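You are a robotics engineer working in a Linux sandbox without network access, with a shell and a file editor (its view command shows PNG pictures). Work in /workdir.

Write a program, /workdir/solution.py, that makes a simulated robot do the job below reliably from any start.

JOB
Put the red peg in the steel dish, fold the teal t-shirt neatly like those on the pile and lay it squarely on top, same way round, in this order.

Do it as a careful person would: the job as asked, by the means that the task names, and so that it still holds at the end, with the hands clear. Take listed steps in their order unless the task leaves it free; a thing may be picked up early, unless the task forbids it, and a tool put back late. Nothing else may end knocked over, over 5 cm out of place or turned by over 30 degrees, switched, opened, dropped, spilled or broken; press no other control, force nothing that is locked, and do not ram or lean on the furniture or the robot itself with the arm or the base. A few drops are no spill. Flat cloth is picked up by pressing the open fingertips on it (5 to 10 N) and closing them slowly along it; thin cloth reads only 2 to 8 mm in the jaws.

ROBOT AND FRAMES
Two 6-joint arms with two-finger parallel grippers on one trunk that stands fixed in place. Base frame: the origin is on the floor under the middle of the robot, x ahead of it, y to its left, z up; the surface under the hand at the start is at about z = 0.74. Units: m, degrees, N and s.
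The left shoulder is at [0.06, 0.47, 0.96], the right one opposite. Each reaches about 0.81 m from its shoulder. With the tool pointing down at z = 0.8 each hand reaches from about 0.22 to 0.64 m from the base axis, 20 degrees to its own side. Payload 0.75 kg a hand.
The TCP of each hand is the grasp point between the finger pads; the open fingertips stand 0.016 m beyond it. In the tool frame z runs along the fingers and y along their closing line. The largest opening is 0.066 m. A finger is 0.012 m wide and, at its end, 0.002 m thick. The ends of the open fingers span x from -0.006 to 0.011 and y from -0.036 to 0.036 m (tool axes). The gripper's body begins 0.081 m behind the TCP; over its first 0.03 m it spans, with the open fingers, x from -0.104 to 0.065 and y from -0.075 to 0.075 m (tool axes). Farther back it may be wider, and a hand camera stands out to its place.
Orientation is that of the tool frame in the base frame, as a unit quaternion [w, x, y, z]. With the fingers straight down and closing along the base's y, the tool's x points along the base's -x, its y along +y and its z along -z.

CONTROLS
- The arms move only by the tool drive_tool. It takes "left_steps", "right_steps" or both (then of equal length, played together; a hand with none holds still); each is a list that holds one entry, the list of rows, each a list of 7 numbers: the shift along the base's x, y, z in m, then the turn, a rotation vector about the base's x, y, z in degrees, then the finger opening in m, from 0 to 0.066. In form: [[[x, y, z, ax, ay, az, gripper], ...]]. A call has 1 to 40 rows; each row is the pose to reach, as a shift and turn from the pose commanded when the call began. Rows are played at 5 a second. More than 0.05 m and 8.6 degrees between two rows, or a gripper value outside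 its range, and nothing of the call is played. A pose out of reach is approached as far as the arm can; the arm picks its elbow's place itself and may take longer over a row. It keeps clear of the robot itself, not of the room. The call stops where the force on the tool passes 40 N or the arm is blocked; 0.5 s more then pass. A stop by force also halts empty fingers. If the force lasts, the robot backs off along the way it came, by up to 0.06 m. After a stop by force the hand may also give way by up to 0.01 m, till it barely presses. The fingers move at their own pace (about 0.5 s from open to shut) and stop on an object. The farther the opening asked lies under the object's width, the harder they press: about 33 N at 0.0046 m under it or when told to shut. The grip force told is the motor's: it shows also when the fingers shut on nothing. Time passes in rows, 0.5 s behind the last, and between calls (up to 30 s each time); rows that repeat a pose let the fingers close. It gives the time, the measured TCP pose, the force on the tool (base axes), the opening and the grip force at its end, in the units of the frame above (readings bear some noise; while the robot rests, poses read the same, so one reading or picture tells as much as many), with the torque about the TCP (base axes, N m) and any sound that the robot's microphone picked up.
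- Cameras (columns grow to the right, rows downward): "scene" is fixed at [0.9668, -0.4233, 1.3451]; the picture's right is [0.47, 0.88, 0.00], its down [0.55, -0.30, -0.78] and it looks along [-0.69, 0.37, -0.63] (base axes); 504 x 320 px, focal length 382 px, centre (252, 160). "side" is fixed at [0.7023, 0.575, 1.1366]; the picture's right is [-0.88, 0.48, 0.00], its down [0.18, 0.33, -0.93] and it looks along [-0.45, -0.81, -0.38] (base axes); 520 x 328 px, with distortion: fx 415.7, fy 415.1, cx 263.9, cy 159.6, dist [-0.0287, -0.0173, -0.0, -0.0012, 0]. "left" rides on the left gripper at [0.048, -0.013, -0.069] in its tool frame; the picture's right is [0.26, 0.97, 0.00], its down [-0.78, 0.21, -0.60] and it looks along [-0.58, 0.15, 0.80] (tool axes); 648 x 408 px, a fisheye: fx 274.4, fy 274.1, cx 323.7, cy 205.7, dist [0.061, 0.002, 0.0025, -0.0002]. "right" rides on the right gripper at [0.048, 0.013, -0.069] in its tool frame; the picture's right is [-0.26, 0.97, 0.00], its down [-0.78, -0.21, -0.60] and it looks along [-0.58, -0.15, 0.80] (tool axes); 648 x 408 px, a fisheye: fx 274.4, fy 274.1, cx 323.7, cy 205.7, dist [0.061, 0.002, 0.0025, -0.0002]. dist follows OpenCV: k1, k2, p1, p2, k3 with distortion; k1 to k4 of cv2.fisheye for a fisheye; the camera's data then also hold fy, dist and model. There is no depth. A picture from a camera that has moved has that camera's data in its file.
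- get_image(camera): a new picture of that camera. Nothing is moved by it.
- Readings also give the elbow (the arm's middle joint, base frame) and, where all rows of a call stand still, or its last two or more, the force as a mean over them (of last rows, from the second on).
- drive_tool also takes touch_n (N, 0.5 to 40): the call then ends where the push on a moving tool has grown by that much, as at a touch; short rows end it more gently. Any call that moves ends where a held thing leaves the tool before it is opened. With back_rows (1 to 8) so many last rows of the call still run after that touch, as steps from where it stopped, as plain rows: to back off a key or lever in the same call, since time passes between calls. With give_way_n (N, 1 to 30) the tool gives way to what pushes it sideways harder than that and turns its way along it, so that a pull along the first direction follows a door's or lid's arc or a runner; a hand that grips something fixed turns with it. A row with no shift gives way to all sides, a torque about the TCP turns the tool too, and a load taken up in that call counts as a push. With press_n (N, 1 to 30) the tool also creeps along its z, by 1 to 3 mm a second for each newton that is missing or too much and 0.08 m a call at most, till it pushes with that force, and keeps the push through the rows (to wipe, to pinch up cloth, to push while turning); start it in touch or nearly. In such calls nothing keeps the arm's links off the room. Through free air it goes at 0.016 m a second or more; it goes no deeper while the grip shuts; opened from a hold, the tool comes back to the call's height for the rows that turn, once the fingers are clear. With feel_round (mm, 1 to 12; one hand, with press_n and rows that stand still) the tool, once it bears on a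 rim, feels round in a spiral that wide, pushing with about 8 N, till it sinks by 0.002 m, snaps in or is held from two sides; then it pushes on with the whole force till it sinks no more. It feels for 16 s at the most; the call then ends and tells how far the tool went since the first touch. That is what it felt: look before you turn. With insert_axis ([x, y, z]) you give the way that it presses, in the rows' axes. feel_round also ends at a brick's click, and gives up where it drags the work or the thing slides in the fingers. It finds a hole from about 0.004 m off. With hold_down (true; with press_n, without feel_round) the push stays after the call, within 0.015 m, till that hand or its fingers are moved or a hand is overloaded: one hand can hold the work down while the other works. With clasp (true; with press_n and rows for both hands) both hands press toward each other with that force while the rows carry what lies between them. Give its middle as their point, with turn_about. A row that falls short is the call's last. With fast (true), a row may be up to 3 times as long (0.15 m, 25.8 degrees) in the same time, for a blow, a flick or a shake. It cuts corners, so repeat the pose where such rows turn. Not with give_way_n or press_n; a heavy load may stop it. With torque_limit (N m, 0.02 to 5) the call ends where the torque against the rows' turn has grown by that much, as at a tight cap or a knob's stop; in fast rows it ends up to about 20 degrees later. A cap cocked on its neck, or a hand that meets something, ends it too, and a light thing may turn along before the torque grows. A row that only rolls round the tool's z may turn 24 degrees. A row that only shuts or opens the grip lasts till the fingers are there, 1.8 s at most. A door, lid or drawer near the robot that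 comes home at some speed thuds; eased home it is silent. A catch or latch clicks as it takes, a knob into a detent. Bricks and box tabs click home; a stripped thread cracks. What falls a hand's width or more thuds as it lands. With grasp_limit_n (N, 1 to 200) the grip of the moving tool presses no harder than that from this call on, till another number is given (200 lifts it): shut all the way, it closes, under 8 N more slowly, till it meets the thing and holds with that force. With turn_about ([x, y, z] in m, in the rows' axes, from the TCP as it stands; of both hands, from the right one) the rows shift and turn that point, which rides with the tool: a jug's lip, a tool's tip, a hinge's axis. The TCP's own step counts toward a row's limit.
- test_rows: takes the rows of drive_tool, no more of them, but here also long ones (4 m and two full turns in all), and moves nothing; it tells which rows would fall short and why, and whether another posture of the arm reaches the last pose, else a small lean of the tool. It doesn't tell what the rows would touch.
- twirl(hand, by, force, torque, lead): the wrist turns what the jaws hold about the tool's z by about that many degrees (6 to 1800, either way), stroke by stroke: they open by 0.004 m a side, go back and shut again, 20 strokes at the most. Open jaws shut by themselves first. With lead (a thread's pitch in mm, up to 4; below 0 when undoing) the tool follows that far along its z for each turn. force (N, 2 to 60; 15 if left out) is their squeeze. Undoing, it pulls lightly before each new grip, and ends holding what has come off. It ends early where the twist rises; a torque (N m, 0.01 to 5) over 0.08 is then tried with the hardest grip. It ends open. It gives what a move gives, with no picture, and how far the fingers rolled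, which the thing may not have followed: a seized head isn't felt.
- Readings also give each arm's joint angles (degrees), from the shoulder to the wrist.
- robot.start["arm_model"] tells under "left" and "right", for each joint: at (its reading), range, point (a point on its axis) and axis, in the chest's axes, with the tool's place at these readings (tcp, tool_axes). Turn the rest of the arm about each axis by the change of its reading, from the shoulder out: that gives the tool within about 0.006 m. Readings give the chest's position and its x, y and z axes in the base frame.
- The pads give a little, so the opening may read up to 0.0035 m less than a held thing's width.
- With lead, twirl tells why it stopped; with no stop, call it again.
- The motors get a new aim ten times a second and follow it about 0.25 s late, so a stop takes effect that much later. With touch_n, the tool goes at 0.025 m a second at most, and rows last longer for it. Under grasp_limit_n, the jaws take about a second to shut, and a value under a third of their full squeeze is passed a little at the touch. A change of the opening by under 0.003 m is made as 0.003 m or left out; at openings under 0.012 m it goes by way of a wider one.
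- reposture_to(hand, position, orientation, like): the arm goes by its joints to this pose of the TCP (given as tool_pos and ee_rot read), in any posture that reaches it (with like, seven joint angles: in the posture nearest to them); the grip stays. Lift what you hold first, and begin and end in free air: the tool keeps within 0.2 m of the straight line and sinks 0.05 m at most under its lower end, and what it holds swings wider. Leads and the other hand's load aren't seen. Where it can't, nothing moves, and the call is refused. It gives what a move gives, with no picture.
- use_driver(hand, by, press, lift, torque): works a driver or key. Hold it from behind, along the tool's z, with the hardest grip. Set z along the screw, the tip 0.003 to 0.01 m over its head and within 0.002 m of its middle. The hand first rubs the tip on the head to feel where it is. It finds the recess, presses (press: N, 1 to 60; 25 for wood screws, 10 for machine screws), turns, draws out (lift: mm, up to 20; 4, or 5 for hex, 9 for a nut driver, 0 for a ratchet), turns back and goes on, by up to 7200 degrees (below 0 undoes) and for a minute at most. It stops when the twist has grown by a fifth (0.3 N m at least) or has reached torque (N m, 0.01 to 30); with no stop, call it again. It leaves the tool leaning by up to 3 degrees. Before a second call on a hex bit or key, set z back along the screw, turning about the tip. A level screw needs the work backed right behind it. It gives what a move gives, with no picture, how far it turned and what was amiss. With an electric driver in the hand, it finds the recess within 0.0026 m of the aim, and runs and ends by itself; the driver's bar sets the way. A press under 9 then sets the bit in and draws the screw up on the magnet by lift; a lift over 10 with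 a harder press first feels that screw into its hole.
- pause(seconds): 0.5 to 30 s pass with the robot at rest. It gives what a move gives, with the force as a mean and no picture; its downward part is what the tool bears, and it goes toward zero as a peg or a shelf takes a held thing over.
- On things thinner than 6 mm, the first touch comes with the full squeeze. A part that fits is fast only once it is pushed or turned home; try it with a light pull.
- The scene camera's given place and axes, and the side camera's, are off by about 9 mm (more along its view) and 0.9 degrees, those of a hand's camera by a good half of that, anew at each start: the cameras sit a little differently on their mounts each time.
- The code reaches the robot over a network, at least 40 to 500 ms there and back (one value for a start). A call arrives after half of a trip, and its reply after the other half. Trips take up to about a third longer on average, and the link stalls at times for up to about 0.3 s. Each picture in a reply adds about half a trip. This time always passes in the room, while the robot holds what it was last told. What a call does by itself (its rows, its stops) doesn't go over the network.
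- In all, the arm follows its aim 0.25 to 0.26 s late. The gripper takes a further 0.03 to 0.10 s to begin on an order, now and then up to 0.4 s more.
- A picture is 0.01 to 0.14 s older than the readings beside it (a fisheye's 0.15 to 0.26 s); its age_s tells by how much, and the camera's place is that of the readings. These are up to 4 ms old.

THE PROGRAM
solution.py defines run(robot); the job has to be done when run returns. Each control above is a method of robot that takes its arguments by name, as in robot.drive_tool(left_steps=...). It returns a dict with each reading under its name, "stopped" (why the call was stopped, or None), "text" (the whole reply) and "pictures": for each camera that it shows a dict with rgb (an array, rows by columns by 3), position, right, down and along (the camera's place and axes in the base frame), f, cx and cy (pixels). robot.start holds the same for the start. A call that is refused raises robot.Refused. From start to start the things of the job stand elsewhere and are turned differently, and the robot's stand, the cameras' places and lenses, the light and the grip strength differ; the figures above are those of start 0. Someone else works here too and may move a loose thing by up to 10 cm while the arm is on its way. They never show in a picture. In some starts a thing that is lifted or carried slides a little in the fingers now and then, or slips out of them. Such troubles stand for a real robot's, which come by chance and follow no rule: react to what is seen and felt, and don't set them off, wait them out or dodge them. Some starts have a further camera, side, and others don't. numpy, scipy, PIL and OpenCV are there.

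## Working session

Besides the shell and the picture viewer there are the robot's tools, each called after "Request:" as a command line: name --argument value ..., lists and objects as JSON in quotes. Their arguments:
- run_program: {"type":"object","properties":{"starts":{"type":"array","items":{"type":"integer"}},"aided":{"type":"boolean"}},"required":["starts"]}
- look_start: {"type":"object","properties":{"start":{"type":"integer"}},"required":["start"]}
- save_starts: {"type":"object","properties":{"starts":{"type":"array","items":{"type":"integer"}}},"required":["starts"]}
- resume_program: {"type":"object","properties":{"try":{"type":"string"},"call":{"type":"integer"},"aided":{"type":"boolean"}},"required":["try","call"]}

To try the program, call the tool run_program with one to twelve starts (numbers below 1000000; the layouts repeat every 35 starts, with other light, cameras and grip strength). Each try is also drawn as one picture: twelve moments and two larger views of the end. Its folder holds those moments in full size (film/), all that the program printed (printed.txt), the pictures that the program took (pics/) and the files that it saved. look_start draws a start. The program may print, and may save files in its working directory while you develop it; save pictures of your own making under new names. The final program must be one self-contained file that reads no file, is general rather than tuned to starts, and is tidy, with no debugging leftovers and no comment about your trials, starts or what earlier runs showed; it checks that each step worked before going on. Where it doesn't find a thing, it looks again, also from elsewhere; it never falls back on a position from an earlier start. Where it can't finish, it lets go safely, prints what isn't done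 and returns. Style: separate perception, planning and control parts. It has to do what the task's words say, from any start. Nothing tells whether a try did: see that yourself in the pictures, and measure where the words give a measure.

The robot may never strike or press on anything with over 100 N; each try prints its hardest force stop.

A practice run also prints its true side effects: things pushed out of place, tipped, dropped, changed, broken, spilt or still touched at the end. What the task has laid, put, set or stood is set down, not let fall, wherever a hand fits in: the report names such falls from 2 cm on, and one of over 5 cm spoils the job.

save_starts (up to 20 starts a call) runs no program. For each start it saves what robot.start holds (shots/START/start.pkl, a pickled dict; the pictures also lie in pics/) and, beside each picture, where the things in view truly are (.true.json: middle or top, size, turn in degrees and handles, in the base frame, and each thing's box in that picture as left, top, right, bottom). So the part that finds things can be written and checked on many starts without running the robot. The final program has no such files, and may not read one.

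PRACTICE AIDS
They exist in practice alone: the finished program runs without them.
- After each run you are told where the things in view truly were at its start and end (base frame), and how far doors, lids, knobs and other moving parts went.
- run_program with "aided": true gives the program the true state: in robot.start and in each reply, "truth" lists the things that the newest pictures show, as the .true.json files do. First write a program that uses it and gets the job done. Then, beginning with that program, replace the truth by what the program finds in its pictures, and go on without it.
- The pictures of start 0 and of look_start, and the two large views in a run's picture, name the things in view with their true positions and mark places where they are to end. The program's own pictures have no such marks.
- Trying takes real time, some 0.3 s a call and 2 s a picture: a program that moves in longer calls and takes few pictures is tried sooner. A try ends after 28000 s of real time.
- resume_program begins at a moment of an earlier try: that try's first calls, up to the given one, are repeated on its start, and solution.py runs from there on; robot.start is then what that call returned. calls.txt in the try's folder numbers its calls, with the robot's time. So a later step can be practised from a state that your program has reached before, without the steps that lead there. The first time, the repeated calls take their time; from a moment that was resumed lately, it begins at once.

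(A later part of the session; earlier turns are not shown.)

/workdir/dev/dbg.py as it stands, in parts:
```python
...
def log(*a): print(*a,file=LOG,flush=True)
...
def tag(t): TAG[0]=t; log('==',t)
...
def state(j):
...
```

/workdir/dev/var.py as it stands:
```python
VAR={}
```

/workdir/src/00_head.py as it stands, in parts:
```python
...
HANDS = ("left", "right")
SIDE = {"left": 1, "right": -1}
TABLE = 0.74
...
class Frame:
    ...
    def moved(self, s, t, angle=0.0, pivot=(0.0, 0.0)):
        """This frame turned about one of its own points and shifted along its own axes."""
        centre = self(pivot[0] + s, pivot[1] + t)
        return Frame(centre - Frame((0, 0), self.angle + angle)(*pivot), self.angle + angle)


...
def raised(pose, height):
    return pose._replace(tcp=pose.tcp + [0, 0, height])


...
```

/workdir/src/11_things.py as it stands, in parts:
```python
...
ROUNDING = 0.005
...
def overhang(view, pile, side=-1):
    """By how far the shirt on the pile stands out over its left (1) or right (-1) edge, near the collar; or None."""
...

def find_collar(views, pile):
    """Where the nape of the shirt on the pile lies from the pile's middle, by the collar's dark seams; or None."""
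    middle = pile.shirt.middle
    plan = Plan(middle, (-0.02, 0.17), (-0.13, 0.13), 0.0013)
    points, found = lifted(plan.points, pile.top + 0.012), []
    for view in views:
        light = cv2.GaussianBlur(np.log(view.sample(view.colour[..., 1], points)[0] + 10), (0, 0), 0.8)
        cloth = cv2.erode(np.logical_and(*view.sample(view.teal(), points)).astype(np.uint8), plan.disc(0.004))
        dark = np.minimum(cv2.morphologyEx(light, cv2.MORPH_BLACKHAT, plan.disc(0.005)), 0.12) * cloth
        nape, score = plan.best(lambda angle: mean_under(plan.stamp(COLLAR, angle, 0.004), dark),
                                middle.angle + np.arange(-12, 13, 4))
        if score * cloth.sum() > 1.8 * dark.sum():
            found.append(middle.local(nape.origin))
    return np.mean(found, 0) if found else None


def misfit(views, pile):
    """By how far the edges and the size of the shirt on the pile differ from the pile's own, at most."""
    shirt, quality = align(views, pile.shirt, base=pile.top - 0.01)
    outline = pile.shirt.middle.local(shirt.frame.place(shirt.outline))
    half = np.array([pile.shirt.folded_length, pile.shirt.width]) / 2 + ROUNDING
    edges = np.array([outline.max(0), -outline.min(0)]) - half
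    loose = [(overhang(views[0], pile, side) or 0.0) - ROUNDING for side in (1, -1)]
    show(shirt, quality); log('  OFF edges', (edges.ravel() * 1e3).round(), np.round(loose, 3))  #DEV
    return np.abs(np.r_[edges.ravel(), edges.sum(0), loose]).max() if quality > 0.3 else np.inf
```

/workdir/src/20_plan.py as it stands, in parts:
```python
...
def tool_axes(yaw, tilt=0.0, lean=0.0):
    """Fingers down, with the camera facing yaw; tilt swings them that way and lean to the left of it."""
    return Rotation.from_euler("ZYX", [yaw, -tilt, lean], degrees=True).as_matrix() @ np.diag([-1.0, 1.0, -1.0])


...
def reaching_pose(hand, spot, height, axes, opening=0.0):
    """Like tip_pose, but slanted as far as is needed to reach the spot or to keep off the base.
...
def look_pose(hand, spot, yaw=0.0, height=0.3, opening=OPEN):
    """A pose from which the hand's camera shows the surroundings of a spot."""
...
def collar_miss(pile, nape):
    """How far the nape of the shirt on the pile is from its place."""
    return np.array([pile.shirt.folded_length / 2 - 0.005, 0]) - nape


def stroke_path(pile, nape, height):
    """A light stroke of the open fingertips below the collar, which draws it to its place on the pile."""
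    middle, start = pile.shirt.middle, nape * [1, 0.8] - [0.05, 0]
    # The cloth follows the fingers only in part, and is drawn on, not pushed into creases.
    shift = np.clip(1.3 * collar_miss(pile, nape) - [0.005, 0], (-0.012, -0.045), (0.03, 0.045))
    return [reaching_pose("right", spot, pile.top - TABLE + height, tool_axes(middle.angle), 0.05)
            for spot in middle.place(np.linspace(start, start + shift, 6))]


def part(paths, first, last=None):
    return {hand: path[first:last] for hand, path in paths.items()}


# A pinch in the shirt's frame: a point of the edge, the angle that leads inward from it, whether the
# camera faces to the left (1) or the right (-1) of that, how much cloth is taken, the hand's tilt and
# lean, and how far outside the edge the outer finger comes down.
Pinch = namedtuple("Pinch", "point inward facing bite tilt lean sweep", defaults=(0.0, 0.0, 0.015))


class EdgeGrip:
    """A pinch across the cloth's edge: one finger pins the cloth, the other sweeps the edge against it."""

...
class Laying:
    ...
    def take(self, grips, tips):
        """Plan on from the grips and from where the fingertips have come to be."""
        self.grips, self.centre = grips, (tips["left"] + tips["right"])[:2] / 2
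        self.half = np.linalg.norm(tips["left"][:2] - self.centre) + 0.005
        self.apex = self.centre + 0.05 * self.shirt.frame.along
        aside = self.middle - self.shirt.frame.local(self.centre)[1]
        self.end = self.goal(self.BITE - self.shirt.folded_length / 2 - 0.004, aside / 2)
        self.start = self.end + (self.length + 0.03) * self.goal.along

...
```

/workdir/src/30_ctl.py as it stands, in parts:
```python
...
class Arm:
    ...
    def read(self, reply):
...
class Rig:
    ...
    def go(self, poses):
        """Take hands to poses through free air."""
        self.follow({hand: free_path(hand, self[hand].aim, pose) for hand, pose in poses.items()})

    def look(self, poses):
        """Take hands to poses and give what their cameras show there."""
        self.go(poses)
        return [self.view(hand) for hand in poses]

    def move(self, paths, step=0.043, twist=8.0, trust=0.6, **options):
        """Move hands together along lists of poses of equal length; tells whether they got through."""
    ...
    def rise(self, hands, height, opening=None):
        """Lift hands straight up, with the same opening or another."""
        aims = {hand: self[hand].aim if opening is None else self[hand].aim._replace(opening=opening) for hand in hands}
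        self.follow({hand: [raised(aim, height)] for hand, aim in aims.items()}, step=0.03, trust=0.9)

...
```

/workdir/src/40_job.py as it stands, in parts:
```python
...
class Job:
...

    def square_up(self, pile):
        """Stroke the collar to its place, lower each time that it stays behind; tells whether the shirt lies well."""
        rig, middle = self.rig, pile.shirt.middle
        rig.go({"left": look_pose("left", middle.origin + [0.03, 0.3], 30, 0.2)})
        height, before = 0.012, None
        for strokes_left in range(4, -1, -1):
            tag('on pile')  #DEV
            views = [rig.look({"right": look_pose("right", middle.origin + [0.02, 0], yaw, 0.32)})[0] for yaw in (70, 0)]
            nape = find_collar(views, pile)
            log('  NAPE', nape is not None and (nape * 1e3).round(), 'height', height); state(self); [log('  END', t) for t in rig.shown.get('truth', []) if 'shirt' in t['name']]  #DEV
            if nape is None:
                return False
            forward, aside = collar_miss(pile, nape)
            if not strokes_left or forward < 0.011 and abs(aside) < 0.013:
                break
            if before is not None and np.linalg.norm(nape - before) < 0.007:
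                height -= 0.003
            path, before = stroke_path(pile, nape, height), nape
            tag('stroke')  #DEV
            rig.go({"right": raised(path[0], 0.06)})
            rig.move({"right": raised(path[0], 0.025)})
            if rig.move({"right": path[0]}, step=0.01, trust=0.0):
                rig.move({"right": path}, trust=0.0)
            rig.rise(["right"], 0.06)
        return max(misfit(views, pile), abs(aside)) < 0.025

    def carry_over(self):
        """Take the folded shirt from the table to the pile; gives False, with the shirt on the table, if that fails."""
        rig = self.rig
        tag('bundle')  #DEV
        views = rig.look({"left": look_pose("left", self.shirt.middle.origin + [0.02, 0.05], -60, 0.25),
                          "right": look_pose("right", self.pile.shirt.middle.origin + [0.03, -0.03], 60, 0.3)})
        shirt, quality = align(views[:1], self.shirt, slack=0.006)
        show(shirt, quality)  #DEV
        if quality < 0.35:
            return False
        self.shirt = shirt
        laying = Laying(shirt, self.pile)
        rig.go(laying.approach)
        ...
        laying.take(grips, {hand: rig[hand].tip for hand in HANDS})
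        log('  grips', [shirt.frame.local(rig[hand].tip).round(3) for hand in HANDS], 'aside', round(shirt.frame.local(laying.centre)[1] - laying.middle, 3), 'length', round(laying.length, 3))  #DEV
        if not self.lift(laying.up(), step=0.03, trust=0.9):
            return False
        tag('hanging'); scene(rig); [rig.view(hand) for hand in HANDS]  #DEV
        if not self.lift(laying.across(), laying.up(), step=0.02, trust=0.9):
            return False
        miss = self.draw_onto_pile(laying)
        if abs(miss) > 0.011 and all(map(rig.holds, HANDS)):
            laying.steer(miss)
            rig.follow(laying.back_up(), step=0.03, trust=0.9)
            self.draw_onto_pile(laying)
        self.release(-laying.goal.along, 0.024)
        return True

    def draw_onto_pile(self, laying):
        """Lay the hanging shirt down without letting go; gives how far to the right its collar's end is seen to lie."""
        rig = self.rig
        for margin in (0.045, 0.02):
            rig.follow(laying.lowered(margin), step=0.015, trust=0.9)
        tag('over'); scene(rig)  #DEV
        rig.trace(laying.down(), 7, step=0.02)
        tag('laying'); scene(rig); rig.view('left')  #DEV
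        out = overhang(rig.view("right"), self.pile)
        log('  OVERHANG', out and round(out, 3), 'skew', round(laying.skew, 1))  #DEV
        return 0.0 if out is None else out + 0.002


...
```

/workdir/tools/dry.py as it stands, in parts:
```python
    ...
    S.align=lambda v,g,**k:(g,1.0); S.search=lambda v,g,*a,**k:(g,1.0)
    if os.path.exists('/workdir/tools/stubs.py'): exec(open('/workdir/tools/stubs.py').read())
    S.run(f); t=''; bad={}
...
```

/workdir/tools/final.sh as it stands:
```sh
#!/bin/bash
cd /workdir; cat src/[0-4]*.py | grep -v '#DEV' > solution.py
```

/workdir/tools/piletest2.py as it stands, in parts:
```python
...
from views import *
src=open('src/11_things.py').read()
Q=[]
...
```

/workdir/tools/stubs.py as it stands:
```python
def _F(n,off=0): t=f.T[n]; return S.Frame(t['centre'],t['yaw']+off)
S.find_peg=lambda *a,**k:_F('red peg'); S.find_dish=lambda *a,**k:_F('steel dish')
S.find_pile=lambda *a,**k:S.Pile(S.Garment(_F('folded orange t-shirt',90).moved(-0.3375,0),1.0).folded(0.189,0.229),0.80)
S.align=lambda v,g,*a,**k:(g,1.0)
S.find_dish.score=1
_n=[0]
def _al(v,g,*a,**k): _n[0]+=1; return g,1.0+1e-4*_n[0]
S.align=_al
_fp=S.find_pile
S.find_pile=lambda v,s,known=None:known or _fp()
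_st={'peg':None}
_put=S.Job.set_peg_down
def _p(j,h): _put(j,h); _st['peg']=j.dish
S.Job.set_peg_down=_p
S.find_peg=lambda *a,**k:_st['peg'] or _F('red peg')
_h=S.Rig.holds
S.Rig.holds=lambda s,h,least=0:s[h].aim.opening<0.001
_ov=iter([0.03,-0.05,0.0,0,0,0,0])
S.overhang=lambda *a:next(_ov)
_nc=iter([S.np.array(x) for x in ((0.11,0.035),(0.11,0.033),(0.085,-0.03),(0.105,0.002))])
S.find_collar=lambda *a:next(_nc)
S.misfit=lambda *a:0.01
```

View /workdir/viz/m1.png

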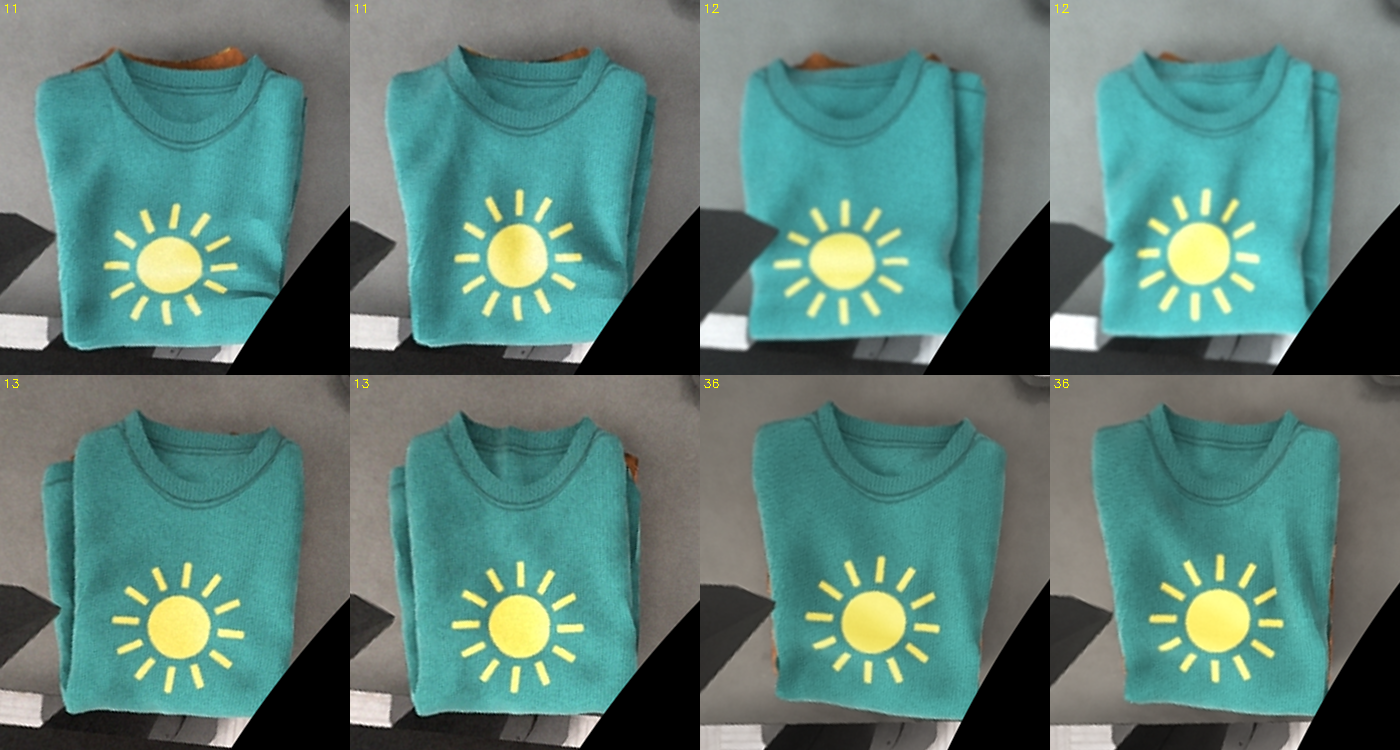

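```bash
cd /workdir && rm -rf src_old31 && cp -r src src_old31 && python3 - <<'EOF'
def sub(f,a,b):
    s=open(f).read(); assert s.count(a)==1,(f,a[:50],s.count(a)); open(f,'w').write(s.replace(a,b))
P,J,T='src/20_plan.py','src/40_job.py','src/11_things.py'
s=open(P).read(); i=s.index('def stroke_path'); j=s.index('def part(')
open(P,'w').write(s[:i]+'''def stroke_path(pile, nape, height):
    """A light stroke of the open fingertips below the collar, which draws it to its place on the pile."""
    start = pile.shirt.middle.moved(nape[0] - 0.05, 0.8 * nape[1])
    # The cloth follows the fingers only in part, and is drawn on, not pushed into creases.
    forward, aside = np.clip(1.3 * collar_miss(pile, nape) - [0.005, 0], (-0.012, -0.045), (0.03, 0.045))
    # The side that the collar has strayed to lies slack, and is drawn out by a swing about the other side's far corner.
    swing = np.array([min(forward + 0.3 * abs(aside), 0.03), aside, 280 * aside])
    frames = [start.moved(*share * swing) for share in np.linspace(0, 1, 6)]
    return [reaching_pose("right", frame.origin, pile.top - TABLE + height, tool_axes(frame.angle), 0.058)
            for frame in frames]


def pat_path(pile, hand, flare):
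    """The open fingers' way up and in against a side that stands out by flare near the collar, and back."""
    middle, side = pile.shirt.middle, SIDE[hand]
    places = ((flare + 0.028, -0.012), (0.016, -0.002), (0.006, 0.008), (0.006, 0.008), (0.035, 0.008))
    return [reaching_pose(hand, middle(0.055, side * (pile.shirt.width / 2 + out)), pile.top - TABLE + up,
                          tool_axes(middle.angle - 90 * side, 26), 0.05) for out, up in places]


'''+s[j:])
sub(P,"self.end = self.goal(self.BITE - self.shirt.folded_length / 2 - 0.004, aside / 2)","self.end = self.goal(self.BITE - self.shirt.folded_length / 2 - 0.004, aside / 2 - 0.003)")
sub(T,'''def find_collar(views, pile):''','''def find_flares(view, pile):
    """By how far the shirt on the pile stands out on each hand's side."""
    return {hand: (overhang(view, pile, SIDE[hand]) or 0.0) - ROUNDING for hand in HANDS}


def find_collar(views, pile):''')
sub(T,'''    loose = [(overhang(views[0], pile, side) or 0.0) - ROUNDING for side in (1, -1)]
''','''    loose = list(find_flares(views[0], pile).values())
''')
s=open(J).read(); i=s.index('    def square_up'); j=s.index('    def carry_over')
open(J,'w').write(s[:i]+'''    def square_up(self, pile):
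        """Stroke the collar to its place and pat in a side that stands out; tells whether the shirt lies well."""
        rig, middle = self.rig, pile.shirt.middle
        left_clear = {"left": look_pose("left", middle.origin + [0.03, 0.3], 30, 0.2)}
        rig.go(left_clear)
        strokes, pats, height, before = 5, 3, 0.016, None
        while True:
            tag('on pile')  #DEV
            views = [rig.look({"right": look_pose("right", middle.origin + [0.02, 0], yaw, 0.32)})[0] for yaw in (70, 0)]
            nape, flares = find_collar(views, pile), find_flares(views[0], pile)
            log('  NAPE', nape is not None and (nape * 1e3).round(), 'height', height, flares); state(self); [log('  END', t) for t in rig.shown.get('truth', []) if 'shirt' in t['name']]  #DEV
            if nape is None:
                return False
            (forward, aside), hand = collar_miss(pile, nape), max(flares, key=flares.get)
            if strokes and (forward > 0.011 or abs(aside) > 0.013):
                if before is not None and np.linalg.norm(nape - before) < 0.006:
                    height -= 0.003
                tag('stroke')  #DEV
                self.touch_up("right", stroke_path(pile, nape, height))
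                strokes, before = strokes - 1, nape
            elif pats and flares[hand] > 0.011:
                tag('pat')  #DEV
                self.touch_up(hand, pat_path(pile, hand, flares[hand]), 0.008)
                rig.go(left_clear)
                pats, before = pats - 1, None
            else:
                return max(misfit(views, pile), abs(aside)) < 0.025

    def touch_up(self, hand, path, step=0.015):
        """Come down gently to a path at the shirt on the pile, follow it and rise."""
        rig = self.rig
        rig.go({hand: raised(path[0], 0.07)})
        rig.move({hand: raised(path[0], 0.025)})
        if rig.move({hand: path[0]}, step=0.01, trust=0.0):
            rig.move({hand: path}, step=step, trust=0.0)
        rig.rise([hand], 0.07)

'''+s[j:])
sub(J,"if abs(miss) > 0.011 and all","if abs(miss) > 0.012 and all")
sub(J,"        return 0.0 if out is None else out + 0.002\n","        return out or 0.0\n")
s=open('tools/stubs.py').read()
s=s[:s.index('_nc=iter')]+'''_nc=iter([S.np.array(x) for x in ((0.11,0.035),(0.11,0.033),(0.085,-0.03))+((0.105,0.002),)*5])
S.find_collar=lambda *a:next(_nc)
_fl=iter([{'left':0,'right':0}]*3+[{'left':0.03,'right':0},{'left':0.012,'right':0.03},{'left':0.012,'right':0},{'left':0.02,'right':0}])
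S.find_flares=lambda *a:next(_fl)
S.misfit=lambda *a:0.01
'''
open('tools/stubs.py','w').write(s)
EOF
tools/mk.sh dev/var.py && ls shots | tr '\n' ' ' && python3 tools/dry.py 0,12,16,9,27,23,25 && grep -A9 "== pat" /tmp/log.txt | cut -c1-110 | head -40
```

```text
0 1 10 11 12 13 14 15 16 17 18 19 2 20 21 22 23 24 25 26 27 28 29 3 30 31 32 33 34 4 5 6 7 8 9 Done.
start 0 clock 390
Done.
start 12 clock 389
Done.
start 16 clock 392
Done.
start 9 clock 387
Done.
start 27 clock 391
Done.
start 23 clock 387
Done.
start 25 clock 389
== pat
t=290.0 left tip [ 0.396 -0.009  0.865] err [0. 0. 4.] dR [ 0. -0.  0.] F [-0.3  0.2  0.2] w 0.05
t=291.0 left tip [ 0.396 -0.009  0.817] err [0. 0. 2.] dR [ 0. -0.  0.] F [-0.3  0.2  0.2] w 0.05
t=292.2 left tip [ 0.396 -0.009  0.791] err [0. 0. 1.] dR [ 0. -0.  0.] F [-0.3  0.2  0.2] w 0.05
t=295.6 left tip [ 0.393 -0.032  0.812] err [0. 0. 2.] dR [ 0. -0.  0.] F [-0.3  0.2  0.2] w 0.05
t=296.8 left tip [ 0.393 -0.032  0.882] err [0. 0. 2.] dR [ 0. -0.  0.] F [-0.3  0.2  0.2] w 0.05
t=301.4 left tip [0.346 0.14  0.933] err [ 0.  0. -8.] dR [ 0. -0.  0.] F [-0.3  0.2  0.2] w 0.066
== on pile
t=304.4 right tip [ 0.34 -0.17  1.06] err [ 0.  0. -0.] dR [-0. -0. -0.] F [0.2 0.  0.1] w 0.066
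t=307.4 right tip [ 0.329 -0.155  1.061] err [ 0.  0. -0.] dR [0. 0. 0.] F [0.2 0.  0.1] w 0.066
--
== pat
t=310.8 right tip [ 0.364 -0.312  0.857] err [ 0.  0. -3.] dR [ 0.  0. -0.] F [0.2 0.  0.1] w 0.05
t=311.8 right tip [ 0.364 -0.312  0.814] err [ 0.  0. -1.] dR [ 0.  0. -0.] F [0.2 0.  0.1] w 0.05
t=313.0 right tip [ 0.364 -0.312  0.79 ] err [ 0.  0. -1.] dR [ 0.  0. -0.] F [0.2 0.  0.1] w 0.05
t=316.4 right tip [ 0.366 -0.29   0.81 ] err [ 0.  0. -0.] dR [ 0.  0. -0.] F [0.2 0.  0.1] w 0.05
t=317.6 right tip [ 0.366 -0.29   0.88 ] err [ 0.  0. -0.] dR [ 0.  0. -0.] F [0.2 0.  0.1] w 0.05
t=319.0 left tip [0.346 0.14  0.937] err [ 0.  0. -3.] dR [ 0. -0.  0.] F [-0.3  0.2  0.2] w 0.066
== on pile
t=321.2 right tip [ 0.34  -0.17   1.063] err [0. 0. 3.] dR [0. 0. 0.] F [0.2 0.  0.1] w 0.066
t=324.2 right tip [ 0.329 -0.155  1.062] err [0. 0. 1.] dR [0. 0. 0.] F [0.2 0.  0.1] w 0.066
--
== pat
t=328.8 left tip [ 0.394 -0.027  0.867] err [0. 0. 7.] dR [ 0. -0. -0.] F [-0.3  0.2  0.2] w 0.05
t=329.8 left tip [ 0.394 -0.027  0.818] err [0. 0. 3.] dR [ 0. -0. -0.] F [-0.3  0.2  0.2] w 0.05
t=331.0 left tip [ 0.394 -0.027  0.791] err [0. 0. 1.] dR [ 0. -0. -0.] F [-0.3  0.2  0.2] w 0.05
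t=334.0 left tip [ 0.393 -0.032  0.812] err [0. 0. 1.] dR [ 0. -0. -0.] F [-0.3  0.2  0.2] w 0.05
t=335.2 left tip [ 0.393 -0.032  0.881] err [0. 0. 1.] dR [ 0. -0. -0.] F [-0.3  0.2  0.2] w 0.05
t=339.8 left tip [0.346 0.14  0.933] err [ 0.  0. -8.] dR [ 0. -0.  0.] F [-0.3  0.2  0.2] w 0.066
== on pile
t=342.8 right tip [ 0.34  -0.17   1.061] err [0. 0. 0.] dR [-0. -0. -0.] F [0.2 0.  0.1] w 0.066
t=345.8 right tip [ 0.329 -0.155  1.061] err [0. 0. 0.] dR [0. 0. 0.] F [0.2 0.  0.1] w 0.066
```

```bash
cd /workdir && tools/final.sh && cp solution.py final_v4.py && python3 -m py_compile solution.py && awk 'length>125' solution.py | wc -l && grep -n "DEV\|tag(\|log(\|scene(\|open(" solution.py; python3 -m pyflakes solution.py 2>&1 | head; diff final_v3.py final_v4.py | grep -c '^[<>]'
```

```text
0
281:        light = np.log(self.colour.mean(-1) + 10)
317:    light = np.log(np.max([v.colour.max(-1) for v in views], 0) + 10)
606:            light = cv2.GaussianBlur(np.log(green + 10), (0, 0), 1.0)
669:        light = cv2.GaussianBlur(np.log(view.sample(view.colour[..., 1], points)[0] + 10), (0, 0), 0.8)
python3.13: No module named pyflakes
76
```

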